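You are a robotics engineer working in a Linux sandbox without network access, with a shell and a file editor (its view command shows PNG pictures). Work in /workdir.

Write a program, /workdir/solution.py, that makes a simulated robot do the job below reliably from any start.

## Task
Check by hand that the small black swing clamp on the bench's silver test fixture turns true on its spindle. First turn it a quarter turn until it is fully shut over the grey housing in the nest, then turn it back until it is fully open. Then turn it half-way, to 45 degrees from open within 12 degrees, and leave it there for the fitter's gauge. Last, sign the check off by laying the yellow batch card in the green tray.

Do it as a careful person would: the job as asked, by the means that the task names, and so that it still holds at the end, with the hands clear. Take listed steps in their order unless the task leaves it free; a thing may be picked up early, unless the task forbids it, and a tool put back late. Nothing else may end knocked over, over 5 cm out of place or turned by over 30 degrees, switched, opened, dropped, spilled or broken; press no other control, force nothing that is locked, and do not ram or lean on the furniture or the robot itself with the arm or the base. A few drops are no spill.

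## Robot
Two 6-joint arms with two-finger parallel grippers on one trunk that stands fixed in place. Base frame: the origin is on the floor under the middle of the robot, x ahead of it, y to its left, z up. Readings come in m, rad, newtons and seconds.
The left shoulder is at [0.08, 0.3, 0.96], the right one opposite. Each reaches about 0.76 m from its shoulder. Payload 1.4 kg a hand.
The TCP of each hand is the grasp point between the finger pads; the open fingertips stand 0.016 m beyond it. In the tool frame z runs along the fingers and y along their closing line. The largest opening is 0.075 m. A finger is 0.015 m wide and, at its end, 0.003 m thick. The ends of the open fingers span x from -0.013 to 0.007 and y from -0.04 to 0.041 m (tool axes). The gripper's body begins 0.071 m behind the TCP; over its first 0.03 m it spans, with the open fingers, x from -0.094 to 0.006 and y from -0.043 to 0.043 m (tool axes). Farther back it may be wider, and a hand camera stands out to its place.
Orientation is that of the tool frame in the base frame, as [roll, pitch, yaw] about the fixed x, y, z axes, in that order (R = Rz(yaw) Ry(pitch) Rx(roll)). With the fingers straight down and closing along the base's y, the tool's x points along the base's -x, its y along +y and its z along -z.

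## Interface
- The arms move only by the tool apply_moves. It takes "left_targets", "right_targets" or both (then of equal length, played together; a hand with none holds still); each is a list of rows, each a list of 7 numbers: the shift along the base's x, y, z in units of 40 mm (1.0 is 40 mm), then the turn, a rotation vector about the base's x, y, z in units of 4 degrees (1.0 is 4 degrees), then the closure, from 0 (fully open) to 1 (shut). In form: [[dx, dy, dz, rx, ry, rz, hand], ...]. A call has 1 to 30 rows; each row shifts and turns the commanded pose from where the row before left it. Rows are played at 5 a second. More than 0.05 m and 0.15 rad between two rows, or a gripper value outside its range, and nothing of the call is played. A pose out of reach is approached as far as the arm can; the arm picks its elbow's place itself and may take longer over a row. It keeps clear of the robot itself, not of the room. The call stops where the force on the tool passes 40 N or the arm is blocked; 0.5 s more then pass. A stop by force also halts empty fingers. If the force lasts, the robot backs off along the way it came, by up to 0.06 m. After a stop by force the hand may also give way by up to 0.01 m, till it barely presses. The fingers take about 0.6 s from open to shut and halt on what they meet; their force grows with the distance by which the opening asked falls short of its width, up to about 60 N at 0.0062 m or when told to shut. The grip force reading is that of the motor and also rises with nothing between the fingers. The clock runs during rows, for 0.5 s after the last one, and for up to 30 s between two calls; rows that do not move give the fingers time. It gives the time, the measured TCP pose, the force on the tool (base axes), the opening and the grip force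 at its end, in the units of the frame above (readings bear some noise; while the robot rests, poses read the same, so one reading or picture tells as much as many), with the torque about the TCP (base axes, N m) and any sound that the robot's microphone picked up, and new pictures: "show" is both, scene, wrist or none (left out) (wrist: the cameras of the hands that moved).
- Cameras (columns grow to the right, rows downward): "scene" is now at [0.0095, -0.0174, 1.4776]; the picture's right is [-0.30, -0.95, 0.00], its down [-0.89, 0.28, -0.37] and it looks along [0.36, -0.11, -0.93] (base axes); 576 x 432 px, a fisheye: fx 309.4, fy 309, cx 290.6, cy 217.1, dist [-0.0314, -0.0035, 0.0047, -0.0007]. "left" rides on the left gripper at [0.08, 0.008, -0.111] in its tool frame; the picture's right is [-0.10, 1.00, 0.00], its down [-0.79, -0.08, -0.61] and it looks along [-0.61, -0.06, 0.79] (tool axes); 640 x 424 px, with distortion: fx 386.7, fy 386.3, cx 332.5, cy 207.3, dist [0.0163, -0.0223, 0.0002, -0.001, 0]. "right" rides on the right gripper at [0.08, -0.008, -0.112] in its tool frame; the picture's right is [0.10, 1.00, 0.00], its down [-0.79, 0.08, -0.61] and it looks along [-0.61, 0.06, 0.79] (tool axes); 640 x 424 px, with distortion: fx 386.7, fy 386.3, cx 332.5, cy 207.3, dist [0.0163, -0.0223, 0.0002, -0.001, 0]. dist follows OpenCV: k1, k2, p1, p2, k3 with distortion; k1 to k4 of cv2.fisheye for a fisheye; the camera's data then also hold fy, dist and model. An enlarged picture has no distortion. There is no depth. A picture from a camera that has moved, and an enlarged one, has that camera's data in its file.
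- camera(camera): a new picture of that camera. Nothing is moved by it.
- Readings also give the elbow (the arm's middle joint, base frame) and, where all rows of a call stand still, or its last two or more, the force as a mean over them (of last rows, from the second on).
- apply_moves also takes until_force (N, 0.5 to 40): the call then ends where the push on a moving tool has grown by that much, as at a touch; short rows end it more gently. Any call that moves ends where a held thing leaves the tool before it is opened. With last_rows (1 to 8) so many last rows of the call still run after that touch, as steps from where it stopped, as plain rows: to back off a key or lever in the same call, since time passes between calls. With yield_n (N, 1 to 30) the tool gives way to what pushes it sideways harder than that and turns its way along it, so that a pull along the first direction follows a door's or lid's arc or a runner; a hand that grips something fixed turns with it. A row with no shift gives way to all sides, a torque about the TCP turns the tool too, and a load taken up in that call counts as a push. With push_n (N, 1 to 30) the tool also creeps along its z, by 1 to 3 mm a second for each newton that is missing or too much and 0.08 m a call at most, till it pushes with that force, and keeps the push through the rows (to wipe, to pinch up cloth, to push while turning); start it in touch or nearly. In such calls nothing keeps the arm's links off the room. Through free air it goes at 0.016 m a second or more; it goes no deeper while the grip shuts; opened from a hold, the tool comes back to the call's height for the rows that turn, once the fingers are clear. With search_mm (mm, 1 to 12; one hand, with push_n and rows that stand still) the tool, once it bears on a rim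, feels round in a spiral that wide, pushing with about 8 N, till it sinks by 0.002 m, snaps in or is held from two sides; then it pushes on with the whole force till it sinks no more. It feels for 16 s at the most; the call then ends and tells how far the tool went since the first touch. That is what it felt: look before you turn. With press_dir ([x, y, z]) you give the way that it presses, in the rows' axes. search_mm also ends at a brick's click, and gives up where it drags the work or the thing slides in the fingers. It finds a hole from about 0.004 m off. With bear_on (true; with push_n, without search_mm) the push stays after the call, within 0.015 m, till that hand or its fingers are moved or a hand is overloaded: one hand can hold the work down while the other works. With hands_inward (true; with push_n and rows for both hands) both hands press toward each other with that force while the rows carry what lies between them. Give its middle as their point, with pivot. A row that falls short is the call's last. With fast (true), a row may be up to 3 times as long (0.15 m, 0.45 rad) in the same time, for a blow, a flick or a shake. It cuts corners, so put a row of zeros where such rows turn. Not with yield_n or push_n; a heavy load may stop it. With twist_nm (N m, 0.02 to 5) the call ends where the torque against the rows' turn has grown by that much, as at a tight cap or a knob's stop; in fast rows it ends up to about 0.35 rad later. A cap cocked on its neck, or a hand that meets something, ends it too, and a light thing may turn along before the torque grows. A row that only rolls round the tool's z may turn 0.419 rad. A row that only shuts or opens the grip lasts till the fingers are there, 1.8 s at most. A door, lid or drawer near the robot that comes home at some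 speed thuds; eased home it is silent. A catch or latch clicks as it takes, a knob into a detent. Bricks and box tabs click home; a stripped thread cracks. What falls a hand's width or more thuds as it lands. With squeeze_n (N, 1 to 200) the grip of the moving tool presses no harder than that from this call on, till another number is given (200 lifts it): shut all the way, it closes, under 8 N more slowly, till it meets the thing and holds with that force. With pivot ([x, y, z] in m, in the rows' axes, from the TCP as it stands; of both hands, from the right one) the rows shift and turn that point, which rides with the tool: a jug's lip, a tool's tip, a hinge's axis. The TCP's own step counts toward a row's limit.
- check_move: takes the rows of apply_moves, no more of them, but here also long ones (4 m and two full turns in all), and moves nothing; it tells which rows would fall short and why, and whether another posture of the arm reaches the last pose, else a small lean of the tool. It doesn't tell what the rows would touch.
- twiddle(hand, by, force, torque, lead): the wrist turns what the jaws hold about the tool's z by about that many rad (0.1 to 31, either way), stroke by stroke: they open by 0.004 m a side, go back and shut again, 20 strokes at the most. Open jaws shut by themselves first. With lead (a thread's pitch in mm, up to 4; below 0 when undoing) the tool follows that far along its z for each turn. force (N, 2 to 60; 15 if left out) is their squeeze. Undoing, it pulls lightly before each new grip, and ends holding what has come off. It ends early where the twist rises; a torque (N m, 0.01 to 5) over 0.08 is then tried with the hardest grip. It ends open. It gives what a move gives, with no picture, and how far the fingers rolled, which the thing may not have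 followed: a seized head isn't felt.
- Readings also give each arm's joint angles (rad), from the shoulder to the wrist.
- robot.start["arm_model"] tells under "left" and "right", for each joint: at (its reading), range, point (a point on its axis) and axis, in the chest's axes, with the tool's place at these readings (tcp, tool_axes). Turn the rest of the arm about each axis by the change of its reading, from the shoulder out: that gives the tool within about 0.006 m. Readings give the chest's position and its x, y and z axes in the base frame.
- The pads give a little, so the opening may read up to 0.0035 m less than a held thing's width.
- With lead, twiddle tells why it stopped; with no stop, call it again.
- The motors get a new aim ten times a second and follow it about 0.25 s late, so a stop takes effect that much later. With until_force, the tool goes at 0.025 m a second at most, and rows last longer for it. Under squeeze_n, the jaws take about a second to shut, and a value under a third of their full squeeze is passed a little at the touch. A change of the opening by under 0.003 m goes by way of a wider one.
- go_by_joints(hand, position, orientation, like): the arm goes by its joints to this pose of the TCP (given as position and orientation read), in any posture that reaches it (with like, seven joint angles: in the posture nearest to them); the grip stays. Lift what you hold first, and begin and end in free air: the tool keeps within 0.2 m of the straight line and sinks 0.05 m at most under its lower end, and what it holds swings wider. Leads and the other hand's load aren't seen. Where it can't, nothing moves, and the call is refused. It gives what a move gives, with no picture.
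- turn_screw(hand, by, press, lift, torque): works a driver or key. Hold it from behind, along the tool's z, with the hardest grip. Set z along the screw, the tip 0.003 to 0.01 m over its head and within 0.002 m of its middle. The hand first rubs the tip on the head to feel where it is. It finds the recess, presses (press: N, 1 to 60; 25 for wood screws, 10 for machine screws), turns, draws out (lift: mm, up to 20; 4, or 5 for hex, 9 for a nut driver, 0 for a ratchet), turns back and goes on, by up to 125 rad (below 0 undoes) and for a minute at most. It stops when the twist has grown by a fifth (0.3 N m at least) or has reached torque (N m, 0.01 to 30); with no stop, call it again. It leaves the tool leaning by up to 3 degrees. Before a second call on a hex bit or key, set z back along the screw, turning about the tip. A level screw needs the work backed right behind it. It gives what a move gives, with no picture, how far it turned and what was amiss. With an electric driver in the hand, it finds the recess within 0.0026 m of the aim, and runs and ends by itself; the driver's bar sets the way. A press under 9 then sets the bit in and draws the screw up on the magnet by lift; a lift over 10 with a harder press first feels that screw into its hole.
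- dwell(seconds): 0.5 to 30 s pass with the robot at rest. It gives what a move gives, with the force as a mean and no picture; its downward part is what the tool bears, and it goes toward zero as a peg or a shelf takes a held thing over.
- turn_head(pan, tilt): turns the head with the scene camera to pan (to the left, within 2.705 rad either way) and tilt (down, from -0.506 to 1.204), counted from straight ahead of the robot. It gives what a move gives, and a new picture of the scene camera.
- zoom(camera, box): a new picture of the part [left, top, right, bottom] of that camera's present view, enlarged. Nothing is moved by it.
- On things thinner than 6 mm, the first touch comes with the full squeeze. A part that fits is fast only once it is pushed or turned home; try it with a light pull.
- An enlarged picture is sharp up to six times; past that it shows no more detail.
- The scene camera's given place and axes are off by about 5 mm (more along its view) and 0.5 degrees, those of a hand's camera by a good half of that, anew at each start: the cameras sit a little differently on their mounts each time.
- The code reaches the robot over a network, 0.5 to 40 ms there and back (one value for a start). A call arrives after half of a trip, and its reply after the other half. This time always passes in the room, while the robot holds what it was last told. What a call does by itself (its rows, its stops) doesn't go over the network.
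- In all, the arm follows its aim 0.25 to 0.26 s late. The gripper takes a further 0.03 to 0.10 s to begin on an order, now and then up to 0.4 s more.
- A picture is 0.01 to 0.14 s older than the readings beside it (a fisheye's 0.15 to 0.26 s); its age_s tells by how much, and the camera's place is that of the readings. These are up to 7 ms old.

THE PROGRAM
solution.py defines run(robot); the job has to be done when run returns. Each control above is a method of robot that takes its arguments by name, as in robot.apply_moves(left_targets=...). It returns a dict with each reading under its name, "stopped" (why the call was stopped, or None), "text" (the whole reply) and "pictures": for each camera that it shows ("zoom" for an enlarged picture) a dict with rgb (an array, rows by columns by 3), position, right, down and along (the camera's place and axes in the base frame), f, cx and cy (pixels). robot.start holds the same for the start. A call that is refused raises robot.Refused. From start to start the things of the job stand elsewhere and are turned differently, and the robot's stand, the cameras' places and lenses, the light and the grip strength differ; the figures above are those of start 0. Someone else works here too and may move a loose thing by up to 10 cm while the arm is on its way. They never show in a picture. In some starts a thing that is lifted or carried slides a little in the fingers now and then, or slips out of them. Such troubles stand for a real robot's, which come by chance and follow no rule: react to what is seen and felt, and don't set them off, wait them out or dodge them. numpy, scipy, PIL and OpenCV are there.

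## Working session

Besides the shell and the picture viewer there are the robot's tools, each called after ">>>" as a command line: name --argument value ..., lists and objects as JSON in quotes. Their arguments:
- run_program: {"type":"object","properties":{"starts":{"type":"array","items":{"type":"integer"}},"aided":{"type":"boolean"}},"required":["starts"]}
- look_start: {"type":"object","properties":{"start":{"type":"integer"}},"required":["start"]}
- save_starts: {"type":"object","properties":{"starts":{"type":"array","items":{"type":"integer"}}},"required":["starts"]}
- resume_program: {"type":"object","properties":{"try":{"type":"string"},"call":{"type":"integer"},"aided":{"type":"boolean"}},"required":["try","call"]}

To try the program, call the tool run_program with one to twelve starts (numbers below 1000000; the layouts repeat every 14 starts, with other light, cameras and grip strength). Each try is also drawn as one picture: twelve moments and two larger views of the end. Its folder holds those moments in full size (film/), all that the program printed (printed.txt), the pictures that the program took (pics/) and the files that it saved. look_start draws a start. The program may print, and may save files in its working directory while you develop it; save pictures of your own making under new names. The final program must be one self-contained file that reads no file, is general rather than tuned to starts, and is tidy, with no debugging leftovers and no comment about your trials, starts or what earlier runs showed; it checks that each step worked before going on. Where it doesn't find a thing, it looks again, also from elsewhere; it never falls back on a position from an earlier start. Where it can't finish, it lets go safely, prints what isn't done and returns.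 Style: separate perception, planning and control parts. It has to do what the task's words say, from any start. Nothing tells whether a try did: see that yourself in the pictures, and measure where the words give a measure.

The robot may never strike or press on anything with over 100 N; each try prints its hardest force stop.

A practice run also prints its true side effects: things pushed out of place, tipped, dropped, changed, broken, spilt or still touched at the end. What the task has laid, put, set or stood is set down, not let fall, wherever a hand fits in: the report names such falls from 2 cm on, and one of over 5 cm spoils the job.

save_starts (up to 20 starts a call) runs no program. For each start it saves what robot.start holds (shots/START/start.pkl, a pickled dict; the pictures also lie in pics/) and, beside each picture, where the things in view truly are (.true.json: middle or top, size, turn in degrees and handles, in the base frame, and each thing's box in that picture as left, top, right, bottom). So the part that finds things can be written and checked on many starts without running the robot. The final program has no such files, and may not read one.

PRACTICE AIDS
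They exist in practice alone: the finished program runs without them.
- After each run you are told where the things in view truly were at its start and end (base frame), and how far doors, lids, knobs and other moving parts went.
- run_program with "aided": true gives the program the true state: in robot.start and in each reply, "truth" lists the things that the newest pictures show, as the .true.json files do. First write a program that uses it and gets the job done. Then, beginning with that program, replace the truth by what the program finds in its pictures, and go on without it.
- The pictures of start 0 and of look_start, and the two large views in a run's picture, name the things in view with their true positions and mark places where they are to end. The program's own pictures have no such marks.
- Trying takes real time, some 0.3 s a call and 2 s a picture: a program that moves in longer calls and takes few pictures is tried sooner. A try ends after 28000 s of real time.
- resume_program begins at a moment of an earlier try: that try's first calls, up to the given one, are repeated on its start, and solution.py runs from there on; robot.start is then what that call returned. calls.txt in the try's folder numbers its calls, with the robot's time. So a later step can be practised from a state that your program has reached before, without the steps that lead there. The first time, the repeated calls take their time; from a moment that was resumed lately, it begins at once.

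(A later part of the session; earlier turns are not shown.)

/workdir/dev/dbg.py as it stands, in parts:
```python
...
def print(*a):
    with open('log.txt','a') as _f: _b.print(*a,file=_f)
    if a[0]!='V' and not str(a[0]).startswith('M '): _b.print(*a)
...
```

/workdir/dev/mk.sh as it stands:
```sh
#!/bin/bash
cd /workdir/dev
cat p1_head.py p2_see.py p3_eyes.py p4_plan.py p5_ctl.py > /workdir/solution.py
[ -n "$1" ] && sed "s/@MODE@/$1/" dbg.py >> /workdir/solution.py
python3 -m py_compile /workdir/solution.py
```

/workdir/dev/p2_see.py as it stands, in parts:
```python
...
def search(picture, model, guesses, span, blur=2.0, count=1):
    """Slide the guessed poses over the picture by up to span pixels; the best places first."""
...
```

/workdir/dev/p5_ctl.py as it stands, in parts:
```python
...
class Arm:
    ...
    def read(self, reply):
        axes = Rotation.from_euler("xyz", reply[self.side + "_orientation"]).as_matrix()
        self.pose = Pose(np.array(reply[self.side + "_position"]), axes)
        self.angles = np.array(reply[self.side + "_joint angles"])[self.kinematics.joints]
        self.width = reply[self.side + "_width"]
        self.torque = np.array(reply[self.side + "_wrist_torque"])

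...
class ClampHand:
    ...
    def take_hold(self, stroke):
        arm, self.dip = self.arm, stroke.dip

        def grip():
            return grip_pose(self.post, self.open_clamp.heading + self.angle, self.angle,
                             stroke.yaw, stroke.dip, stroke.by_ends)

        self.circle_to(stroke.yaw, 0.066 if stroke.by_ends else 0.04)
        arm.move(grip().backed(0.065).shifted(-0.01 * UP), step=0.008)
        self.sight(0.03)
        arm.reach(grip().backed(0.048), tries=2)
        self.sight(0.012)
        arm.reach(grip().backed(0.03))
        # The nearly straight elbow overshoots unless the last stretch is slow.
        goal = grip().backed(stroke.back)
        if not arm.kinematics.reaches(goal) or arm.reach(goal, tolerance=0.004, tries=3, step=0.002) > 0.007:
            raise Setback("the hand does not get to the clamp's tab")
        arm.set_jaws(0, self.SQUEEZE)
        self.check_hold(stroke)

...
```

>>> run_program --starts '[136,126,132]' --aided true

```text
start 136: the program ran to its end; ended at 192 s after 99 calls; force stops 0; side effects: none; picture: runs/039_start136/film.png
truly, at the start (base frame, m): test fixture clamp middle [0.738, 0.237, 1.064], turned to 0.0 degrees (shut 90.0, open 0.0); batch card middle [0.478, 0.003, 0.88], turned -6.0 degrees; green pass tray middle [0.436, -0.34, 0.902], turned 58.0 degrees; terminal block middle [0.65, 0.303, 0.893], turned -87.0 degrees; terminal block middle [0.645, 0.213, 0.893], turned -114.0 degrees; switch housing middle [0.648, 0.55, 0.892], turned -87.0 degrees
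truly, at the end (base frame, m): test fixture clamp middle [0.749, 0.241, 1.06], turned to 45.4 degrees (shut 90.0, open 0.0); batch card middle [0.478, 0.003, 0.88], turned -6.0 degrees; green pass tray middle [0.436, -0.34, 0.902], turned 58.0 degrees; test fixture clamp spindle middle [0.738, 0.252, 1.04], slid to 0.004 (shut 0.0, open 0.008); terminal block middle [0.792, 0.283, 1.04], turned -90.0 degrees; test fixture clamp pad middle [0.769, 0.221, 1.047], slid to -0.0 (shut 0.0, open 0.003); test fixture tilting table middle [0.793, 0.263, 1.01], turned to 0.0 degrees (shut 0.0, open 65.0); switch housing middle [0.804, 0.261, 1.031], turned -90.0 degrees; terminal block middle [0.65, 0.303, 0.893], turned -87.0 degrees; terminal block middle [0.645, 0.213, 0.893], turned -114.0 degrees; switch housing middle [0.648, 0.55, 0.892], turned -87.0 degrees; press ram middle [0.784, 0.673, 1.074], slid to -0.0 (shut -0.001, open 0.052); air valve middle [1.015, 0.168, 0.953], turned to 90.0 degrees (shut 0.0, open 90.0); terminal block middle [0.67, -0.063, 0.905], turned -90.0 degrees; press lever middle [0.779, 0.718, 1.196], turned to -0.0 degrees (shut 0.0, open 70.0)
truly, parts that move: test fixture clamp turns from 90 (shut) to 0 (open) degrees: 0 at the start, 0 to 90 on the way, 45.4 at the end; test fixture clamp spindle slides from 0 (shut) to 8 (open) mm: 0 at the start, 0 to 8 on the way, 4 at the end; press ram slides from -1 (shut) to 52 (open) mm: -0 at the start, -0 to -0 on the way, -0 at the end; test fixture tilting table turns from 0 (shut) to 65 (open) degrees: 0 at the start, 0 to 0 on the way, 0 at the end; test fixture clamp pad slides from 0 (shut) to 3 (open) mm: -0 at the start, -0 to 1.2 on the way, -0 at the end; press lever turns from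 0 (shut) to 70 (open) degrees: -0 at the start, -0 to -0 on the way, -0 at the end; air valve turns from 0 (shut) to 90 (open) degrees: 90 at the start, 90 to 90 on the way, 90 at the end; main switch turns from 0 (shut) to 90 (open) degrees: 90 at the start, 90 to 90 on the way, 90 at the end
The clamp stands at 90 degrees from open.
The clamp stands at 0 degrees from open.
The clamp stands at 45 degrees from open.
Done.

start 126: the program ran to its end; ended at 196 s after 101 calls; force stops 0; side effects: none; picture: runs/039_start126/film.png
truly, at the start (base frame, m): test fixture clamp middle [0.738, 0.187, 1.064], turned to 0.0 degrees (shut 90.0, open 0.0); batch card middle [0.443, -0.013, 0.88], turned 118.0 degrees; green pass tray middle [0.458, -0.253, 0.902], turned -100.0 degrees; terminal block middle [0.645, 0.29, 0.893], turned -114.0 degrees; terminal block middle [0.65, 0.38, 0.893], turned -87.0 degrees; switch housing middle [0.648, 0.5, 0.892], turned -87.0 degrees
truly, at the end (base frame, m): test fixture clamp middle [0.748, 0.191, 1.06], turned to 42.8 degrees (shut 90.0, open 0.0); batch card middle [0.443, -0.013, 0.88], turned 118.0 degrees; green pass tray middle [0.458, -0.253, 0.902], turned -100.0 degrees; test fixture clamp spindle middle [0.738, 0.202, 1.041], slid to 0.0038 (shut 0.0, open 0.008); terminal block middle [0.792, 0.233, 1.04], turned -90.0 degrees; test fixture clamp pad middle [0.768, 0.17, 1.048], slid to -0.0 (shut 0.0, open 0.003); test fixture tilting table middle [0.793, 0.213, 1.01], turned to 0.0 degrees (shut 0.0, open 65.0); switch housing middle [0.804, 0.211, 1.031], turned -90.0 degrees; terminal block middle [0.645, 0.29, 0.893], turned -114.0 degrees; terminal block middle [0.65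, 0.38, 0.893], turned -87.0 degrees; switch housing middle [0.648, 0.5, 0.892], turned -87.0 degrees; terminal block middle [0.67, 0.014, 0.905], turned -90.0 degrees; switch housing middle [0.682, -0.008, 0.896], turned -90.0 degrees; switch housing middle [0.788, -0.008, 0.896], turned -92.0 degrees; press ram middle [0.784, 0.623, 1.074], slid to -0.0 (shut -0.001, open 0.052); air valve middle [1.015, 0.118, 0.953], turned to 90.0 degrees (shut 0.0, open 90.0)
truly, parts that move: test fixture clamp turns from 90 (shut) to 0 (open) degrees: 0 at the start, 0 to 90 on the way, 42.8 at the end; press ram slides from -1 (shut) to 52 (open) mm: -0 at the start, -0 to -0 on the way, -0 at the end; test fixture clamp spindle slides from 0 (shut) to 8 (open) mm: 0 at the start, 0 to 8 on the way, 3.8 at the end; test fixture tilting table turns from 0 (shut) to 65 (open) degrees: 0 at the start, 0 to 0 on the way, 0 at the end; press lever turns from 0 (shut) to 70 (open) degrees: -0 at the start, -0 to -0 on the way, -0 at the end; test fixture clamp pad slides from 0 (shut) to 3 (open) mm: -0 at the start, -0 to 1.2 on the way, -0 at the end; air valve turns from 0 (shut) to 90 (open) degrees: 90 at the start, 90 to 90 on the way, 90 at the end
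The clamp stands at 90 degrees from open.
The clamp stands at 0 degrees from open.
The clamp stands at 43 degrees from open.
Done.

start 132: the program ran to its end; ended at 192 s after 97 calls; force stops 0; side effects: none; picture: runs/039_start132/film.png
truly, at the start (base frame, m): test fixture clamp middle [0.738, 0.287, 1.064], turned to 0.0 degrees (shut 90.0, open 0.0); batch card middle [0.442, 0.133, 0.88], turned -103.0 degrees; green pass tray middle [0.426, -0.14, 0.902], turned -66.0 degrees; terminal block middle [0.614, 0.36, 0.893], turned -114.0 degrees; top drawer middle [0.552, -0.405, 0.676], slid to 0.0 (shut 0.0, open 0.42); terminal block middle [0.639, 0.084, 0.905], turned -90.0 degrees; terminal block middle [0.619, 0.45, 0.893], turned -87.0 degrees; switch housing middle [0.651, 0.062, 0.896], turned -90.0 degrees
truly, at the end (base frame, m): test fixture clamp middle [0.749, 0.291, 1.06], turned to 45.6 degrees (shut 90.0, open 0.0); batch card middle [0.442, 0.133, 0.88], turned -103.0 degrees; green pass tray middle [0.426, -0.14, 0.902], turned -66.0 degrees; test fixture clamp spindle middle [0.738, 0.302, 1.04], slid to 0.0041 (shut 0.0, open 0.008); terminal block middle [0.792, 0.332, 1.04], turned -90.0 degrees; test fixture clamp pad middle [0.769, 0.271, 1.047], slid to -0.0 (shut 0.0, open 0.003); test fixture tilting table middle [0.793, 0.313, 1.01], turned to 0.0 degrees (shut 0.0, open 65.0); switch housing middle [0.804, 0.311, 1.031], turned -90.0 degrees; terminal block middle [0.614, 0.36, 0.893], turned -114.0 degrees; terminal block middle [0.619, 0.45, 0.893], turned -87.0 degrees; switch housing middle [0.648, 0.6, 0.892], turned -87.0 degrees; terminal block middle [0.639, 0.084, 0.905], turned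 -90.0 degrees; switch housing middle [0.651, 0.062, 0.896], turned -90.0 degrees; switch housing middle [0.757, 0.062, 0.896], turned -92.0 degrees; press ram middle [0.784, 0.723, 1.074], slid to -0.0 (shut -0.001, open 0.052); air valve middle [1.015, 0.218, 0.953], turned to 90.0 degrees (shut 0.0, open 90.0)
truly, parts that move: test fixture clamp turns from 90 (shut) to 0 (open) degrees: 0 at the start, 0 to 90 on the way, 45.6 at the end; top drawer slides from 0 (shut) to 420 (open) mm: 0 at the start, 0 to 0 on the way, 0 at the end; test fixture clamp spindle slides from 0 (shut) to 8 (open) mm: 0 at the start, 0 to 8 on the way, 4.1 at the end; test fixture clamp pad slides from 0 (shut) to 3 (open) mm: -0 at the start, -0 to 1.2 on the way, -0 at the end; test fixture tilting table turns from 0 (shut) to 65 (open) degrees: 0 at the start, 0 to 0 on the way, 0 at the end; press ram slides from -1 (shut) to 52 (open) mm: -0 at the start, -0 to -0 on the way, -0 at the end; press lever turns from 0 (shut) to 70 (open) degrees: -0 at the start, -0 to -0 on the way, -0 at the end; air valve turns from 0 (shut) to 90 (open) degrees: 90 at the start, 90 to 90 on the way, 90 at the end
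The clamp stands at 90 degrees from open.
The clamp stands at 0 degrees from open.
The clamp stands at 45 degrees from open.
Done.
```

```bash
cd /workdir/runs; for s in 136 126 132; do echo == $s; grep -E "V find|plan_stroke" 039_start$s/log.txt | sed -E 's/ q \[.*\] cpu/ cpu/' | cut -c1-150; done
```

```text
== 136
V find_clamp (0.752 0.262 1.031 h-89.4 t0.0) cpu0.4
V find [None lim 0.060 off None best 0.420 [1.2, -3.3, -1.5] 0.671] cpu1.2
V find [(0.721 0.250 1.084 h-90.9 t3.6) lim 0.120 off 62 best 0.870 [1.2, -3.3, -1.5] 0.671] cpu1.2
V find [(0.725 0.250 1.084 h-91.2 t3.7) lim 0.030 off 4 best 0.890 [1.2, -3.3, -1.5] 0.671] cpu1.1
V plan_stroke [True 0.003 -8.421 -4 0.000 46.115] cpu0.1
V find [(0.727 0.250 1.082 h-91.5 t3.3) lim 0.030 off 3 best 0.880 [1.2, -3.3, -1.5] 0.671] cpu1.1
V find [(0.727 0.249 1.080 h-90.9 t4.8) lim 0.012 off 2 best 0.870 [1.2, -3.3, -1.5] 0.671] cpu1.2
V plan_stroke [False 0 -41.775 -4 47.646 90.000] cpu0.1
V find [(0.725 0.250 1.071 h-42.5 t4.7) lim 0.030 off 9 best 0.870 [1.2, -3.3, -1.5] 0.671] cpu1.0
V find [(0.725 0.250 1.070 h-42.5 t4.8) lim 0.012 off 1 best 0.900 [1.2, -3.3, -1.5] 0.671] cpu1.1
V plan_stroke [False 0.008 0.143 -4 89.564 37.146] cpu0.2
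V find [(0.719 0.251 1.078 h-2.2 t1.4) lim 0.030 off 9 best 0.930 [1.2, -3.3, -1.5] 0.671] cpu1.1
V find [(0.724 0.253 1.079 h-1.8 t0.7) lim 0.012 off 5 best 0.880 [1.2, -3.3, -1.5] 0.671] cpu1.0
V plan_stroke [True 0.003 38.316 -4 37.737 0.000] cpu0.1
V find [(0.724 0.251 1.068 h-52.4 t5.7) lim 0.030 off 11 best 0.890 [1.2, -3.3, -1.5] 0.671] cpu1.1
V find [(0.723 0.252 1.067 h-52.2 t5.8) lim 0.012 off 1 best 0.830 [1.2, -3.3, -1.5] 0.671] cpu1.2
V plan_stroke [True 0.003 -4.297 -4 -0.152 45.000] cpu0.1
V find [(0.725 0.250 1.082 h-91.0 t3.7) lim 0.030 off 15 best 0.910 [1.2, -3.3, -1.5] 0.671] cpu1.4
V find [(0.726 0.249 1.079 h-91.1 t2.9) lim 0.012 off 3 best 0.890 [1.2, -3.3, -1.5] 0.671] cpu1.3
== 126
V find_clamp (0.755 0.210 1.043 h-90.2 t0.1) cpu0.3
V find [(0.733 0.199 1.070 h-92.4 t1.2) lim 0.060 off 37 best 0.820 [0.9, 3.5, -5.1] 0.660] cpu1.1
V find [(0.734 0.200 1.068 h-91.8 t1.3) lim 0.030 off 2 best 0.810 [0.9, 3.5, -5.1] 0.660] cpu1.3
V plan_stroke [True 0.003 -9.239 -4 0.000 38.770] cpu0.1
V find [(0.734 0.200 1.068 h-91.9 t1.6) lim 0.030 off 1 best 0.770 [0.9, 3.5, -5.1] 0.660] cpu2.0
V find [(0.733 0.200 1.066 h-92.0 t1.2) lim 0.012 off 2 best 0.770 [0.9, 3.5, -5.1] 0.660] cpu1.6
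V plan_stroke [False 0 -49.481 -4 40.758 90.000] cpu0.1
V find [(0.731 0.198 1.060 h-50.9 t3.5) lim 0.030 off 7 best 0.900 [0.9, 3.5, -5.1] 0.660] cpu1.1
V find [(0.731 0.198 1.060 h-50.9 t4.1) lim 0.012 off 0 best 0.900 [0.9, 3.5, -5.1] 0.660] cpu1.1
V plan_stroke [False 0.008 -0.012 -4 90.227 36.640] cpu0.1
V find [(0.730 0.204 1.065 h-0.2 t4.2) lim 0.030 off 8 best 0.870 [0.9, 3.5, -5.1] 0.660] cpu1.1
V find [(0.731 0.203 1.065 h-0.3 t1.3) lim 0.012 off 2 best 0.880 [0.9, 3.5, -5.1] 0.660] cpu1.1
V plan_stroke [True 0.003 31.817 -4 35.314 0.000] cpu0.1
V find [(0.732 0.204 1.059 h-54.2 t5.4) lim 0.030 off 6 best 0.750 [0.9, 3.5, -5.1] 0.660] cpu1.1
V find [(0.731 0.204 1.060 h-54.7 t4.8) lim 0.012 off 1 best 0.750 [0.9, 3.5, -5.1] 0.660] cpu1.2
V plan_stroke [True 0.003 -9.255 -4 -0.016 42.123] cpu0.1
V find [(0.733 0.200 1.068 h-91.8 t1.2) lim 0.030 off 10 best 0.800 [0.9, 3.5, -5.1] 0.660] cpu1.2
V find [(0.733 0.201 1.066 h-91.7 t1.4) lim 0.012 off 3 best 0.840 [0.9, 3.5, -5.1] 0.660] cpu1.1
== 132
V find_clamp (0.747 0.309 1.038 h-90.0 t0.2) cpu0.4
V find [(0.735 0.299 1.059 h-92.2 t2.5) lim 0.060 off 27 best 0.880 [4.0, 3.8, -4.7] 0.654] cpu1.0
V find [(0.735 0.301 1.059 h-91.7 t2.5) lim 0.030 off 2 best 0.830 [4.0, 3.8, -4.7] 0.654] cpu1.9
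V plan_stroke [True 0.003 -9.047 -4 0.000 52.151] cpu0.2
V find [(0.736 0.301 1.059 h-92.4 t2.9) lim 0.030 off 1 best 0.810 [4.0, 3.8, -4.7] 0.654] cpu1.1
V find [(0.734 0.302 1.057 h-91.1 t2.2) lim 0.012 off 3 best 0.840 [4.0, 3.8, -4.7] 0.654] cpu1.4
V plan_stroke [False 0 -38.547 -4 51.500 90.000] cpu0.1
V find [(0.724 0.309 1.050 h-31.4 t3.2) lim 0.030 off 14 best 0.760 [4.0, 3.8, -4.7] 0.654] cpu1.1
V find [(0.732 0.302 1.053 h-40.3 t4.6) lim 0.012 off 11 best 0.890 [4.0, 3.8, -4.7] 0.654] cpu1.2
V plan_stroke [False 0.008 0.040 -4 90.087 42.249] cpu0.1
V find [(0.714 0.301 1.047 h-1.1 t8.6) lim 0.030 off 18 best 0.900 [4.0, 3.8, -4.7] 0.654] cpu1.2
V find [None lim 0.012 off None best 0.860 [4.0, 3.8, -4.7] 0.654] cpu1.0
V find [(0.735 0.301 1.059 h-0.5 t2.1) lim 0.024 off 24 best 0.860 [4.0, 3.8, -4.7] 0.654] cpu1.0
V plan_stroke [True 0.003 42.116 -4 42.270 0.000] cpu0.1
V find [(0.736 0.304 1.053 h-44.4 t4.2) lim 0.030 off 6 best 0.870 [4.0, 3.8, -4.7] 0.654] cpu1.1
V find [(0.737 0.306 1.054 h-47.2 t3.0) lim 0.012 off 2 best 0.830 [4.0, 3.8, -4.7] 0.654] cpu1.1
V plan_stroke [True 0.003 -2.461 -4 0.023 45.000] cpu0.1
V find [(0.735 0.301 1.059 h-91.8 t2.5) lim 0.030 off 7 best 0.860 [4.0, 3.8, -4.7] 0.654] cpu1.6
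V find [(0.735 0.302 1.058 h-91.3 t2.3) lim 0.012 off 2 best 0.850 [4.0, 3.8, -4.7] 0.654] cpu1.1
```

```bash
cd /workdir/dev; cat > t32.py <<'E'
import glob,re,numpy as np
P=lambda l:np.array(list(map(float,re.search(r'\(([-\d.]+) ([-\d.]+) ([-\d.]+) ',l).groups())))
n=0;none=[];big=[]
for f in sorted(glob.glob('/workdir/runs/0[2-3]*/log.txt')):
    L=open(f).read().splitlines(); card=None; first=False
    for i,l in enumerate(L):
        if l.startswith('V survey [('): card=P(l); first=True
        elif l.startswith('V find [(') and card is not None and P(l)[2]<.95:
            seen=P(l)
            if first and np.linalg.norm(seen-card)>.028: big.append((f[14:-8],np.round((seen-card)*1e3).tolist(),L[i-1].split()[3]))
            first=False
        elif l.startswith('V card_near'):
            prev=[m for m in L[:i] if m.startswith('M ')][-1].split()[3]
            if prev.startswith('reach'):
                n+=1
                if 'None' in l: none.append((f[14:-8],prev,round(1e3*np.linalg.norm((seen-card)[:2]))))
print(n,none); [print(b) for b in big]
E
python3 t32.py; sed -i 's/self.sight(0.012)/self.sight(0.015)/' p5_ctl.py; ./mk.sh card
```

```text
173 []
('022_start23', [-10.0, 45.0, 5.0], 'slide')
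('022_start26', [23.0, 7.0, -17.0], 'pinch<transfer')
('022_start26', [25.0, 6.0, -19.0], 'pinch<transfer')
('022_start26', [23.0, 6.0, -18.0], 'pinch<transfer')
('022_start26', [22.0, 8.0, -17.0], 'pinch<transfer')
('022_start26', [23.0, 7.0, -18.0], 'pinch<transfer')
('022_start26', [24.0, 6.0, -19.0], 'pinch<transfer')
('022_start26', [23.0, 7.0, -17.0], 'pinch<transfer')
('022_start26', [24.0, 6.0, -19.0], 'pinch<transfer')
('022_start26', [24.0, 7.0, -18.0], 'pinch<transfer')
('027_start21', [-8.0, 41.0, -13.0], 'slide')
('029_start16', [-15.0, -9.0, 25.0], 'slide')
('029_start16', [-16.0, -9.0, 25.0], 'slide')
```

>>> run_program --starts '[136]' --aided true

```text
start 136: the program ran to its end; ended at 118 s after 79 calls; force stops 0; side effects: none; picture: runs/040_start136/film.png
truly, at the start (base frame, m): test fixture clamp middle [0.738, 0.237, 1.064], turned to 0.0 degrees (shut 90.0, open 0.0); batch card middle [0.478, 0.003, 0.88], turned -6.0 degrees; green pass tray middle [0.436, -0.34, 0.902], turned 58.0 degrees; terminal block middle [0.65, 0.303, 0.893], turned -87.0 degrees; terminal block middle [0.645, 0.213, 0.893], turned -114.0 degrees; switch housing middle [0.648, 0.55, 0.892], turned -87.0 degrees
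truly, at the end (base frame, m): test fixture clamp middle [0.738, 0.237, 1.064], turned to 0.0 degrees (shut 90.0, open 0.0); batch card middle [0.429, -0.389, 0.884], turned -30.0 degrees; green pass tray middle [0.436, -0.34, 0.902], turned 58.0 degrees; switch housing middle [0.648, 0.55, 0.892], turned -87.0 degrees
truly, parts that move: test fixture clamp turns from 90 (shut) to 0 (open) degrees: 0 at the start, 0 to 0 on the way, 0 at the end; test fixture tilting table turns from 0 (shut) to 65 (open) degrees: 0 at the start, 0 to 0 on the way, 0 at the end; test button slides from 0 (shut) to 4 (open) mm: -0 at the start, -0 to -0 on the way, -0 at the end; station button slides from 0 (shut) to 4 (open) mm: -0 at the start, -0 to -0 on the way, -0 at the end; top drawer slides from 0 (shut) to 420 (open) mm: 0 at the start, 0 to 0 on the way, 0 at the end; test fixture clamp pad slides from 0 (shut) to 3 (open) mm: -0 at the start, -0 to -0 on the way, -0 at the end
The card lies in the tray.
Done.
```

```bash
cd /workdir/runs; grep -E "V find|V miss|V survey|V card_near N" 040_start136/log.txt | sed -E 's/ q \[.*\] cpu/ cpu/' | cut -c1-130; grep -E "touch_down|lay<" 040_start136/log.txt | tail -6 | cut -c1-160
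```

```text
V survey [(0.478 0.007 0.878 h174.7 t0.0) (0.439 -0.333 0.878 h58.0 t0.0) (0.321 0.007 0.878 h0.0 t0.0)] cpu0.6
V survey [(0.478 0.007 0.878 h174.7 t0.0) (0.439 -0.332 0.878 h58.1 t0.0) (0.322 0.005 0.878 h0.8 t0.0)] cpu0.5
V find [(0.482 -0.014 0.894 h174.9 t5.7) lim 0.050 off 27 best 0.970 [1.2, -3.3, -1.5] 0.671] cpu1.0
V find [(0.480 -0.016 0.893 h174.8 t5.6) lim 0.020 off 4 best 0.990 [1.2, -3.3, -1.5] 0.671] cpu0.6
V survey [(0.350 0.005 0.878 h176.8 t0.0) (0.439 -0.333 0.878 h58.1 t0.0) (0.322 0.005 0.878 h0.8 t0.0)] cpu0.5
V find [(0.358 -0.004 0.879 h175.9 t1.7) lim 0.045 off 12 best 0.950 [1.4, 4.5, 3.2] 0.660] cpu0.8
V miss [-1. -1. -0.]
V miss [ 1.  0. -0.]
V survey [(0.430 -0.382 0.886 h150.8 t0.0) (0.439 -0.333 0.878 h58.0 t0.0) None] cpu0.5
M 102 r touch_down<lay [0.369, -0.357, 0.93] yaw-29 e [2, 1, 4] F [0, 1, 2] Tz 0.0 w 0.0 el2.73     card [0.409, -0.379, 0.914] -30.0 27
M 103 r touch_down<lay [0.372, -0.357, 0.928] yaw-30 e [4, 0, 7] F [-1, 1, 4] Tz 0.0 w 0.0 el2.74     card [0.411, -0.379, 0.913] -30.0 26
M 104 r touch_down<lay [0.373, -0.358, 0.927] yaw-30 e [5, 0, 11] F [0, 0, 4] Tz -0.02 w 0.0 el2.75     card [0.412, -0.38, 0.912] -30.0 25
M 109 r lay<transfer [0.384, -0.366, 0.919] yaw-30 e [0, 1, 0] F [-3, 1, -2] Tz -0.05 w 0.0342 el2.28     card [0.428, -0.388, 0.897] -30.0 12
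M 112 r lay<transfer [0.36, -0.354, 0.948] yaw-31 e [1, -1, -5] F [0, -1, -2] Tz 0.04 w 0.0342 el2.25     card [0.429, -0.389, 0.884] -30.0 0
M 114 r lay<transfer [0.338, -0.34, 0.991] yaw-31 e [1, 1, -4] F [0, -1, -3] Tz 0.08 w 0.0342 el2.15     card [0.429, -0.389, 0.884] -30.0 0
```

```bash
cd /workdir/dev; ./mk.sh; awk 'length>120' ../solution.py | wc -l; cp ../solution.py clean_041.py; diff clean_037.py clean_041.py; tail -3 ../solution.py
```

```text
0
579c579
<         span = min(int(picture["f"] * within / np.linalg.norm(expected.p - picture["position"])), 140)
---
>         span = min(int(picture["f"] * within / np.linalg.norm(expected.p - picture["position"])), 200)
1050c1050
<         """Locate the post with the hand's camera."""
---
>         """Locate the post with the hand's camera; a wider search must give a clearer match."""
1052,1053c1052,1053
<         for _ in range(2):
<             seen = self.arm.camera.find(clamp_model(self.angle), expected, within, least=0.55)
---
>         for radius, least in ((within, 0.55), (2 * within, 0.65)):
>             seen = self.arm.camera.find(clamp_model(self.angle), expected, radius, least)
1084c1084
<         self.sight(0.012)
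---
>         self.sight(0.015)
    except (Unfinished, Setback, robot.Refused) as trouble:
        withdraw(arms)
        print(f"Stopped, as {trouble}. Not done: {', '.join(to_do)}.")
```

>>> run_program --starts '[150,164,145,146,147,148,151,153,154,155,157,166]'

```text
start 150: the program ran to its end; ended at 316 s after 171 calls; force stops 0; side effects: none; picture: runs/041_start150/film.png
truly, at the start (base frame, m): test fixture clamp middle [0.738, 0.237, 1.064], turned to 0.0 degrees (shut 90.0, open 0.0); batch card middle [0.478, 0.003, 0.88], turned -6.0 degrees; green pass tray middle [0.436, -0.34, 0.902], turned 58.0 degrees; terminal block middle [0.65, 0.303, 0.893], turned -87.0 degrees; terminal block middle [0.645, 0.213, 0.893], turned -114.0 degrees; switch housing middle [0.648, 0.55, 0.892], turned -87.0 degrees
truly, at the end (base frame, m): test fixture clamp middle [0.749, 0.241, 1.06], turned to 45.5 degrees (shut 90.0, open 0.0); batch card middle [0.491, -0.302, 0.884], turned -31.0 degrees; green pass tray middle [0.436, -0.34, 0.902], turned 58.0 degrees; switch housing middle [0.648, 0.55, 0.892], turned -87.0 degrees
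truly, parts that move: test fixture clamp turns from 90 (shut) to 0 (open) degrees: 0 at the start, 0 to 90 on the way, 45.5 at the end; test fixture clamp spindle slides from 0 (shut) to 8 (open) mm: 0 at the start, 0 to 8 on the way, 4 at the end; press ram slides from -1 (shut) to 52 (open) mm: -0 at the start, -0 to -0 on the way, -0 at the end; test fixture tilting table turns from 0 (shut) to 65 (open) degrees: 0 at the start, 0 to 0 on the way, 0 at the end; test fixture clamp pad slides from 0 (shut) to 3 (open) mm: -0 at the start, -0 to 1.2 on the way, -0 at the end; press lever turns from 0 (shut) to 70 (open) degrees: -0 at the start, -0 to -0 on the way, -0 at the end; air valve turns from 0 (shut) to 90 (open) degrees: 90 at the start, 90 to 90 on the way, 90 at the end; main switch turns from 0 (shut) to 90 (open) degrees: 90 at the start, 90 to 90 on the way, 90 at the end
The clamp stands at 90 degrees from open.
The clamp stands at 0 degrees from open.
The clamp stands at 46 degrees from open.
The card lies in the tray.
Done.

start 164: the program ran to its end; ended at 350 s after 192 calls; force stops 0; side effects: none; picture: runs/041_start164/film.png
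truly, at the start (base frame, m): test fixture clamp middle [0.738, 0.237, 1.064], turned to 0.0 degrees (shut 90.0, open 0.0); batch card middle [0.478, 0.003, 0.88], turned -6.0 degrees; green pass tray middle [0.436, -0.34, 0.902], turned 58.0 degrees; terminal block middle [0.65, 0.303, 0.893], turned -87.0 degrees; terminal block middle [0.645, 0.213, 0.893], turned -114.0 degrees; switch housing middle [0.648, 0.55, 0.892], turned -87.0 degrees
truly, at the end (base frame, m): test fixture clamp middle [0.749, 0.241, 1.06], turned to 45.0 degrees (shut 90.0, open 0.0); batch card middle [0.453, -0.408, 0.884], turned -32.0 degrees; green pass tray middle [0.459, -0.361, 0.902], turned 57.0 degrees; switch housing middle [0.648, 0.55, 0.892], turned -87.0 degrees
truly, parts that move: test fixture clamp turns from 90 (shut) to 0 (open) degrees: 0 at the start, 0 to 90 on the way, 45 at the end; test fixture clamp spindle slides from 0 (shut) to 8 (open) mm: 0 at the start, 0 to 8 on the way, 4 at the end; press ram slides from -1 (shut) to 52 (open) mm: -0 at the start, -0 to -0 on the way, -0 at the end; test fixture tilting table turns from 0 (shut) to 65 (open) degrees: 0 at the start, 0 to 0 on the way, 0 at the end; test fixture clamp pad slides from 0 (shut) to 3 (open) mm: -0 at the start, -0 to 1.2 on the way, -0 at the end; press lever turns from 0 (shut) to 70 (open) degrees: -0 at the start, -0 to -0 on the way, -0 at the end; air valve turns from 0 (shut) to 90 (open) degrees: 90 at the start, 90 to 90 on the way, 90 at the end; main switch turns from 0 (shut) to 90 (open) degrees: 90 at the start, 90 to 90 on the way, 90 at the end
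The clamp stands at 90 degrees from open.
Trying again: the left arm was stopped: stopped in row 9 (left hand): the held thing left the tool; the commanded pose is now the measured one
The clamp stands at 0 degrees from open.
The clamp stands at 45 degrees from open.
The card lies in the tray.
Done.

start 145: the program ran to its end; ended at 351 s after 191 calls; force stops 0; side effects: none; picture: runs/041_start145/film.png
truly, at the start (base frame, m): test fixture clamp middle [0.738, 0.187, 1.064], turned to 0.0 degrees (shut 90.0, open 0.0); batch card middle [0.452, 0.101, 0.88], turned -144.0 degrees; green pass tray middle [0.473, -0.199, 0.902], turned -98.0 degrees; terminal block middle [0.65, 0.315, 0.893], turned -87.0 degrees; terminal block middle [0.645, 0.225, 0.893], turned -114.0 degrees; top drawer middle [0.552, -0.505, 0.676], slid to 0.0 (shut 0.0, open 0.42); switch housing middle [0.648, 0.5, 0.892], turned -87.0 degrees; terminal block middle [0.669, -0.196, 0.905], turned -87.0 degrees; switch housing middle [0.682, -0.217, 0.896], turned -87.0 degrees
truly, at the end (base frame, m): test fixture clamp middle [0.749, 0.191, 1.06], turned to 45.4 degrees (shut 90.0, open 0.0); batch card middle [0.489, -0.21, 0.884], turned 135.0 degrees; green pass tray middle [0.473, -0.199, 0.902], turned -98.0 degrees
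truly, parts that move: test fixture clamp turns from 90 (shut) to 0 (open) degrees: 0 at the start, 0 to 90 on the way, 45.4 at the end; top drawer slides from 0 (shut) to 420 (open) mm: 0 at the start, 0 to 0 on the way, 0 at the end; press ram slides from -1 (shut) to 52 (open) mm: -0 at the start, -0 to -0 on the way, -0 at the end; test fixture clamp spindle slides from 0 (shut) to 8 (open) mm: 0 at the start, 0 to 8 on the way, 4 at the end; press lever turns from 0 (shut) to 70 (open) degrees: -0 at the start, -0 to -0 on the way, -0 at the end; test fixture tilting table turns from 0 (shut) to 65 (open) degrees: 0 at the start, 0 to 0 on the way, 0 at the end; test fixture clamp pad slides from 0 (shut) to 3 (open) mm: -0 at the start, -0 to 1.2 on the way, -0 at the end; air valve turns from 0 (shut) to 90 (open) degrees: 90 at the start, 90 to 90 on the way, 90 at the end
The clamp stands at 89 degrees from open.
The clamp stands at 0 degrees from open.
The clamp stands at 45 degrees from open.
The card lies in the tray.
Done.

start 146: the program ran to its end; ended at 303 s after 164 calls; force stops 0; side effects: none; picture: runs/041_start146/film.png
truly, at the start (base frame, m): test fixture clamp middle [0.738, 0.287, 1.064], turned to 0.0 degrees (shut 90.0, open 0.0); batch card middle [0.442, 0.133, 0.88], turned -103.0 degrees; green pass tray middle [0.426, -0.14, 0.902], turned -66.0 degrees; terminal block middle [0.614, 0.36, 0.893], turned -114.0 degrees; top drawer middle [0.552, -0.405, 0.676], slid to 0.0 (shut 0.0, open 0.42); terminal block middle [0.639, 0.084, 0.905], turned -90.0 degrees; terminal block middle [0.619, 0.45, 0.893], turned -87.0 degrees; switch housing middle [0.651, 0.062, 0.896], turned -90.0 degrees
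truly, at the end (base frame, m): test fixture clamp middle [0.749, 0.291, 1.06], turned to 44.5 degrees (shut 90.0, open 0.0); batch card middle [0.438, -0.142, 0.884], turned -145.0 degrees; green pass tray middle [0.425, -0.139, 0.902], turned -66.0 degrees; terminal block middle [0.619, 0.45, 0.893], turned -87.0 degrees; terminal block middle [0.614, 0.36, 0.893], turned -114.0 degrees
truly, parts that move: test fixture clamp turns from 90 (shut) to 0 (open) degrees: 0 at the start, 0 to 90 on the way, 44.5 at the end; top drawer slides from 0 (shut) to 420 (open) mm: 0 at the start, 0 to 0 on the way, 0 at the end; test fixture clamp spindle slides from 0 (shut) to 8 (open) mm: 0 at the start, 0 to 8 on the way, 4 at the end; test fixture clamp pad slides from 0 (shut) to 3 (open) mm: -0 at the start, -0 to 1.2 on the way, -0 at the end; test fixture tilting table turns from 0 (shut) to 65 (open) degrees: 0 at the start, 0 to 0 on the way, 0 at the end; press ram slides from -1 (shut) to 52 (open) mm: -0 at the start, -0 to -0 on the way, -0 at the end; press lever turns from 0 (shut) to 70 (open) degrees: -0 at the start, -0 to -0 on the way, -0 at the end; air valve turns from 0 (shut) to 90 (open) degrees: 90 at the start, 90 to 90 on the way, 90 at the end
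The clamp stands at 90 degrees from open.
The clamp stands at 0 degrees from open.
The clamp stands at 45 degrees from open.
The card lies in the tray.
Done.

start 147: the program ran to its end; ended at 314 s after 166 calls; force stops 0; side effects: none; picture: runs/041_start147/film.png
truly, at the start (base frame, m): test fixture clamp middle [0.738, 0.287, 1.064], turned to 0.0 degrees (shut 90.0, open 0.0); batch card middle [0.531, 0.128, 0.88], turned 179.0 degrees; green pass tray middle [0.435, -0.174, 0.902], turned -77.0 degrees; top drawer middle [0.552, -0.405, 0.676], slid to 0.0 (shut 0.0, open 0.42); terminal block middle [0.645, 0.334, 0.893], turned -114.0 degrees; terminal block middle [0.65, 0.424, 0.893], turned -87.0 degrees; terminal block middle [0.67, 0.058, 0.905], turned -90.0 degrees; switch housing middle [0.682, 0.036, 0.896], turned -90.0 degrees
truly, at the end (base frame, m): test fixture clamp middle [0.749, 0.292, 1.06], turned to 46.4 degrees (shut 90.0, open 0.0); batch card middle [0.469, -0.181, 0.884], turned 113.0 degrees; green pass tray middle [0.434, -0.173, 0.902], turned -77.0 degrees; terminal block middle [0.65, 0.424, 0.893], turned -87.0 degrees; switch housing middle [0.648, 0.6, 0.892], turned -87.0 degrees
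truly, parts that move: test fixture clamp turns from 90 (shut) to 0 (open) degrees: 0 at the start, 0 to 90 on the way, 46.4 at the end; top drawer slides from 0 (shut) to 420 (open) mm: 0 at the start, 0 to 0 on the way, 0 at the end; test fixture clamp spindle slides from 0 (shut) to 8 (open) mm: 0 at the start, 0 to 8 on the way, 4.1 at the end; test fixture clamp pad slides from 0 (shut) to 3 (open) mm: -0 at the start, -0 to 1.2 on the way, -0 at the end; test fixture tilting table turns from 0 (shut) to 65 (open) degrees: 0 at the start, 0 to 0 on the way, 0 at the end; press ram slides from -1 (shut) to 52 (open) mm: -0 at the start, -0 to -0 on the way, -0 at the end; press lever turns from 0 (shut) to 70 (open) degrees: -0 at the start, -0 to -0 on the way, -0 at the end; air valve turns from 0 (shut) to 90 (open) degrees: 90 at the start, 90 to 90 on the way, 90 at the end
The clamp stands at 90 degrees from open.
The clamp stands at 0 degrees from open.
The clamp stands at 46 degrees from open.
The card lies in the tray.
Done.

start 148: the program ran to its end; ended at 340 s after 188 calls; force stops 0; side effects: none; picture: runs/041_start148/film.png
truly, at the start (base frame, m): test fixture clamp middle [0.738, 0.187, 1.064], turned to 0.0 degrees (shut 90.0, open 0.0); batch card middle [0.435, 0.082, 0.88], turned 138.0 degrees; green pass tray middle [0.437, -0.167, 0.902], turned 111.0 degrees; terminal block middle [0.645, 0.233, 0.893], turned -114.0 degrees; top drawer middle [0.552, -0.505, 0.676], slid to 0.0 (shut 0.0, open 0.42); terminal block middle [0.65, 0.323, 0.893], turned -87.0 degrees; terminal block middle [0.669, -0.188, 0.905], turned -87.0 degrees; switch housing middle [0.682, -0.209, 0.896], turned -87.0 degrees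; switch housing middle [0.648, 0.5, 0.892], turned -87.0 degrees
truly, at the end (base frame, m): test fixture clamp middle [0.749, 0.191, 1.06], turned to 44.3 degrees (shut 90.0, open 0.0); batch card middle [0.448, -0.19, 0.884], turned 89.0 degrees; green pass tray middle [0.437, -0.168, 0.902], turned 111.0 degrees; switch housing middle [0.648, 0.5, 0.892], turned -87.0 degrees
truly, parts that move: test fixture clamp turns from 90 (shut) to 0 (open) degrees: 0 at the start, 0 to 90 on the way, 44.3 at the end; top drawer slides from 0 (shut) to 420 (open) mm: 0 at the start, 0 to 0 on the way, 0 at the end; press ram slides from -1 (shut) to 52 (open) mm: -0 at the start, -0 to -0 on the way, -0 at the end; test fixture clamp spindle slides from 0 (shut) to 8 (open) mm: 0 at the start, 0 to 8 on the way, 3.9 at the end; press lever turns from 0 (shut) to 70 (open) degrees: -0 at the start, -0 to -0 on the way, -0 at the end; test fixture tilting table turns from 0 (shut) to 65 (open) degrees: 0 at the start, 0 to 0 on the way, 0 at the end; test fixture clamp pad slides from 0 (shut) to 3 (open) mm: -0 at the start, -0 to 1.2 on the way, -0 at the end; air valve turns from 0 (shut) to 90 (open) degrees: 90 at the start, 90 to 90 on the way, 90 at the end
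The clamp stands at 90 degrees from open.
The clamp stands at 0 degrees from open.
The clamp stands at 44 degrees from open.
The card lies in the tray.
Done.

start 151: the program ran to its end; ended at 319 s after 173 calls; force stops 0; side effects: none; picture: runs/041_start151/film.png
truly, at the start (base frame, m): test fixture clamp middle [0.738, 0.187, 1.064], turned to 0.0 degrees (shut 90.0, open 0.0); batch card middle [0.479, 0.008, 0.88], turned 134.0 degrees; green pass tray middle [0.451, -0.319, 0.902], turned 110.0 degrees; terminal block middle [0.65, 0.308, 0.893], turned -87.0 degrees; terminal block middle [0.645, 0.218, 0.893], turned -114.0 degrees; switch housing middle [0.648, 0.5, 0.892], turned -87.0 degrees
truly, at the end (base frame, m): test fixture clamp middle [0.749, 0.191, 1.06], turned to 45.1 degrees (shut 90.0, open 0.0); batch card middle [0.46, -0.322, 0.884], turned 101.0 degrees; green pass tray middle [0.452, -0.319, 0.902], turned 109.0 degrees; switch housing middle [0.648, 0.5, 0.892], turned -87.0 degrees
truly, parts that move: test fixture clamp turns from 90 (shut) to 0 (open) degrees: 0 at the start, 0 to 90 on the way, 45.1 at the end; press ram slides from -1 (shut) to 52 (open) mm: -0 at the start, -0 to -0 on the way, -0 at the end; test fixture clamp spindle slides from 0 (shut) to 8 (open) mm: 0 at the start, 0 to 8 on the way, 4 at the end; test fixture tilting table turns from 0 (shut) to 65 (open) degrees: 0 at the start, 0 to 0 on the way, 0 at the end; press lever turns from 0 (shut) to 70 (open) degrees: -0 at the start, -0 to -0 on the way, -0 at the end; test fixture clamp pad slides from 0 (shut) to 3 (open) mm: -0 at the start, -0 to 1.2 on the way, -0 at the end; air valve turns from 0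 (shut) to 90 (open) degrees: 90 at the start, 90 to 90 on the way, 90 at the end; main switch turns from 0 (shut) to 90 (open) degrees: 90 at the start, 90 to 90 on the way, 90 at the end
The clamp stands at 90 degrees from open.
The clamp stands at 0 degrees from open.
The clamp stands at 45 degrees from open.
The card lies in the tray.
Done.

start 153: the program ran to its end; ended at 313 s after 166 calls; force stops 0; side effects: none; picture: runs/041_start153/film.png
truly, at the start (base frame, m): test fixture clamp middle [0.738, 0.287, 1.064], turned to 0.0 degrees (shut 90.0, open 0.0); batch card middle [0.444, 0.173, 0.88], turned 128.0 degrees; green pass tray middle [0.402, -0.09, 0.902], turned -90.0 degrees; terminal block middle [0.592, 0.084, 0.905], turned -90.0 degrees; top drawer middle [0.552, -0.405, 0.676], slid to 0.0 (shut 0.0, open 0.42); terminal block middle [0.572, 0.45, 0.893], turned -87.0 degrees; switch housing middle [0.604, 0.062, 0.896], turned -90.0 degrees; terminal block middle [0.591, -0.061, 0.905], turned -87.0 degrees; switch housing middle [0.604, -0.082, 0.896], turned -87.0 degrees; black parts tray middle [0.657, -0.01, 0.891], turned -90.0 degrees
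truly, at the end (base frame, m): test fixture clamp middle [0.749, 0.291, 1.06], turned to 45.7 degrees (shut 90.0, open 0.0); batch card middle [0.411, -0.082, 0.884], turned 73.0 degrees; green pass tray middle [0.402, -0.09, 0.902], turned -90.0 degrees; terminal block middle [0.572, 0.45, 0.893], turned -87.0 degrees; terminal block middle [0.567, 0.36, 0.893], turned -114.0 degrees
truly, parts that move: test fixture clamp turns from 90 (shut) to 0 (open) degrees: 0 at the start, 0 to 90 on the way, 45.7 at the end; top drawer slides from 0 (shut) to 420 (open) mm: 0 at the start, 0 to 0 on the way, 0 at the end; test fixture clamp spindle slides from 0 (shut) to 8 (open) mm: 0 at the start, 0 to 8 on the way, 4.1 at the end; test fixture clamp pad slides from 0 (shut) to 3 (open) mm: -0 at the start, -0 to 1.2 on the way, -0 at the end; test fixture tilting table turns from 0 (shut) to 65 (open) degrees: 0 at the start, 0 to 0 on the way, 0 at the end; press ram slides from -1 (shut) to 52 (open) mm: -0 at the start, -0 to -0 on the way, -0 at the end; press lever turns from 0 (shut) to 70 (open) degrees: -0 at the start, -0 to -0 on the way, -0 at the end; air valve turns from 0 (shut) to 90 (open) degrees: 90 at the start, 90 to 90 on the way, 90 at the end
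The clamp stands at 90 degrees from open.
The clamp stands at 0 degrees from open.
The clamp stands at 46 degrees from open.
The card lies in the tray.
Done.

start 154: the program ran to its end; ended at 310 s after 166 calls; force stops 0; side effects: none; picture: runs/041_start154/film.png
truly, at the start (base frame, m): test fixture clamp middle [0.738, 0.187, 1.064], turned to 0.0 degrees (shut 90.0, open 0.0); batch card middle [0.443, -0.013, 0.88], turned 118.0 degrees; green pass tray middle [0.458, -0.253, 0.902], turned -100.0 degrees; terminal block middle [0.645, 0.29, 0.893], turned -114.0 degrees; terminal block middle [0.65, 0.38, 0.893], turned -87.0 degrees; switch housing middle [0.648, 0.5, 0.892], turned -87.0 degrees
truly, at the end (base frame, m): test fixture clamp middle [0.748, 0.191, 1.06], turned to 41.0 degrees (shut 90.0, open 0.0); batch card middle [0.476, -0.279, 0.884], turned 67.0 degrees; green pass tray middle [0.458, -0.253, 0.902], turned -100.0 degrees; switch housing middle [0.648, 0.5, 0.892], turned -87.0 degrees
truly, parts that move: test fixture clamp turns from 90 (shut) to 0 (open) degrees: 0 at the start, 0 to 90 on the way, 41 at the end; press ram slides from -1 (shut) to 52 (open) mm: -0 at the start, -0 to -0 on the way, -0 at the end; test fixture clamp spindle slides from 0 (shut) to 8 (open) mm: 0 at the start, 0 to 8 on the way, 3.6 at the end; test fixture tilting table turns from 0 (shut) to 65 (open) degrees: 0 at the start, 0 to 0 on the way, 0 at the end; press lever turns from 0 (shut) to 70 (open) degrees: -0 at the start, -0 to -0 on the way, -0 at the end; test fixture clamp pad slides from 0 (shut) to 3 (open) mm: -0 at the start, -0 to 1.2 on the way, -0 at the end; air valve turns from 0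 (shut) to 90 (open) degrees: 90 at the start, 90 to 90 on the way, 90 at the end; top drawer slides from 0 (shut) to 420 (open) mm: 0 at the start, 0 to 0 on the way, 0 at the end
The clamp stands at 90 degrees from open.
The clamp stands at 0 degrees from open.
The clamp stands at 41 degrees from open.
The card lies in the tray.
Done.

start 155: the program ran to its end; ended at 318 s after 173 calls; force stops 0; side effects: none; picture: runs/041_start155/film.png
truly, at the start (base frame, m): test fixture clamp middle [0.738, 0.237, 1.064], turned to 0.0 degrees (shut 90.0, open 0.0); batch card middle [0.435, 0.176, 0.88], turned -143.0 degrees; green pass tray middle [0.407, -0.141, 0.902], turned 93.0 degrees; top drawer middle [0.552, -0.455, 0.676], slid to 0.0 (shut 0.0, open 0.42); terminal block middle [0.59, 0.034, 0.905], turned -90.0 degrees; switch housing middle [0.602, 0.012, 0.896], turned -90.0 degrees; switch housing middle [0.602, -0.132, 0.896], turned -87.0 degrees; terminal block middle [0.589, -0.111, 0.905], turned -87.0 degrees
truly, at the end (base frame, m): test fixture clamp middle [0.748, 0.241, 1.06], turned to 40.9 degrees (shut 90.0, open 0.0); batch card middle [0.415, -0.184, 0.884], turned 146.0 degrees; green pass tray middle [0.407, -0.141, 0.902], turned 93.0 degrees; terminal block middle [0.57, 0.4, 0.893], turned -87.0 degrees; terminal block middle [0.565, 0.31, 0.893], turned -114.0 degrees; switch housing middle [0.648, 0.55, 0.892], turned -87.0 degrees
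truly, parts that move: test fixture clamp turns from 90 (shut) to 0 (open) degrees: 0 at the start, 0 to 90 on the way, 40.9 at the end; top drawer slides from 0 (shut) to 420 (open) mm: 0 at the start, 0 to 0 on the way, 0 at the end; test fixture clamp spindle slides from 0 (shut) to 8 (open) mm: 0 at the start, 0 to 8 on the way, 3.6 at the end; press ram slides from -1 (shut) to 52 (open) mm: -0 at the start, -0 to -0 on the way, -0 at the end; test fixture tilting table turns from 0 (shut) to 65 (open) degrees: 0 at the start, 0 to 0 on the way, 0 at the end; test fixture clamp pad slides from 0 (shut) to 3 (open) mm: -0 at the start, -0 to 1.2 on the way, -0 at the end; press lever turns from 0 (shut) to 70 (open) degrees: -0 at the start, -0 to -0 on the way, -0 at the end; air valve turns from 0 (shut) to 90 (open) degrees: 90 at the start, 90 to 90 on the way, 90 at the end
The clamp stands at 90 degrees from open.
The clamp stands at 0 degrees from open.
The clamp stands at 41 degrees from open.
The card lies in the tray.
Done.

start 157: the program ran to its end; ended at 346 s after 188 calls; force stops 0; side effects: none; picture: runs/041_start157/film.png
truly, at the start (base frame, m): test fixture clamp middle [0.738, 0.137, 1.064], turned to 0.0 degrees (shut 90.0, open 0.0); batch card middle [0.418, -0.078, 0.88], turned -68.0 degrees; green pass tray middle [0.478, -0.313, 0.902], turned 100.0 degrees; terminal block middle [0.65, 0.201, 0.893], turned -87.0 degrees; terminal block middle [0.645, 0.111, 0.893], turned -114.0 degrees; top drawer middle [0.552, -0.555, 0.676], slid to 0.0 (shut 0.0, open 0.42); terminal block middle [0.669, -0.31, 0.905], turned -87.0 degrees; switch housing middle [0.682, -0.331, 0.896], turned -87.0 degrees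; switch housing middle [0.648, 0.45, 0.892], turned -87.0 degrees; switch housing middle [0.682, -0.187, 0.896], turned -90.0 degrees; terminal block middle [0.67, -0.165, 0.905], turned -90.0 degrees
truly, at the end (base frame, m): test fixture clamp middle [0.748, 0.141, 1.06], turned to 41.8 degrees (shut 90.0, open 0.0); batch card middle [0.481, -0.292, 0.884], turned -82.0 degrees; green pass tray middle [0.478, -0.313, 0.902], turned 100.0 degrees; switch housing middle [0.648, 0.45, 0.892], turned -87.0 degrees
truly, parts that move: test fixture clamp turns from 90 (shut) to 0 (open) degrees: 0 at the start, 0 to 90 on the way, 41.8 at the end; top drawer slides from 0 (shut) to 420 (open) mm: 0 at the start, 0 to 0 on the way, 0 at the end; press ram slides from -1 (shut) to 52 (open) mm: -0 at the start, -0 to -0 on the way, -0 at the end; press lever turns from 0 (shut) to 70 (open) degrees: -0 at the start, -0 to -0 on the way, -0 at the end; test fixture clamp spindle slides from 0 (shut) to 8 (open) mm: 0 at the start, 0 to 8 on the way, 3.7 at the end; test fixture tilting table turns from 0 (shut) to 65 (open) degrees: 0 at the start, 0 to 0 on the way, 0 at the end; test fixture clamp pad slides from 0 (shut) to 3 (open) mm: -0 at the start, -0 to 1.2 on the way, -0 at the end; air valve turns from 0 (shut) to 90 (open) degrees: 90 at the start, 90 to 90 on the way, 90 at the end
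The clamp stands at 90 degrees from open.
The clamp stands at 0 degrees from open.
The clamp stands at 41 degrees from open.
The card lies in the tray.
Done.

start 166: the program ran to its end; ended at 337 s after 177 calls; force stops 0; side effects: none; picture: runs/041_start166/film.png
truly, at the start (base frame, m): test fixture clamp middle [0.738, 0.137, 1.064], turned to 0.0 degrees (shut 90.0, open 0.0); batch card middle [0.4, 0.052, 0.88], turned 59.0 degrees; green pass tray middle [0.394, -0.25, 0.902], turned -89.0 degrees; terminal block middle [0.583, 0.3, 0.893], turned -87.0 degrees; terminal block middle [0.578, 0.21, 0.893], turned -114.0 degrees; switch housing middle [0.648, 0.45, 0.892], turned -87.0 degrees
truly, at the end (base frame, m): test fixture clamp middle [0.748, 0.141, 1.06], turned to 43.9 degrees (shut 90.0, open 0.0); batch card middle [0.422, -0.271, 0.884], turned 95.0 degrees; green pass tray middle [0.394, -0.25, 0.902], turned -89.0 degrees; terminal block middle [0.583, 0.3, 0.893], turned -87.0 degrees
truly, parts that move: test fixture clamp turns from 90 (shut) to 0 (open) degrees: 0 at the start, 0 to 90 on the way, 43.9 at the end; press ram slides from -1 (shut) to 52 (open) mm: -0 at the start, -0 to -0 on the way, -0 at the end; press lever turns from 0 (shut) to 70 (open) degrees: -0 at the start, -0 to -0 on the way, -0 at the end; test fixture clamp spindle slides from 0 (shut) to 8 (open) mm: 0 at the start, 0 to 8 on the way, 3.9 at the end; test fixture tilting table turns from 0 (shut) to 65 (open) degrees: 0 at the start, 0 to 0 on the way, 0 at the end; test fixture clamp pad slides from 0 (shut) to 3 (open) mm: -0 at the start, -0 to 1.2 on the way, -0 at the end; air valve turns from 0 (shut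) to 90 (open) degrees: 90 at the start, 90 to 90 on the way, 90 at the end; main switch turns from 0 (shut) to 90 (open) degrees: 90 at the start, 90 to 90 on the way, 90 at the end
The clamp stands at 91 degrees from open.
The clamp stands at 0 degrees from open.
The clamp stands at 44 degrees from open.
The card lies in the tray.
Done.
```

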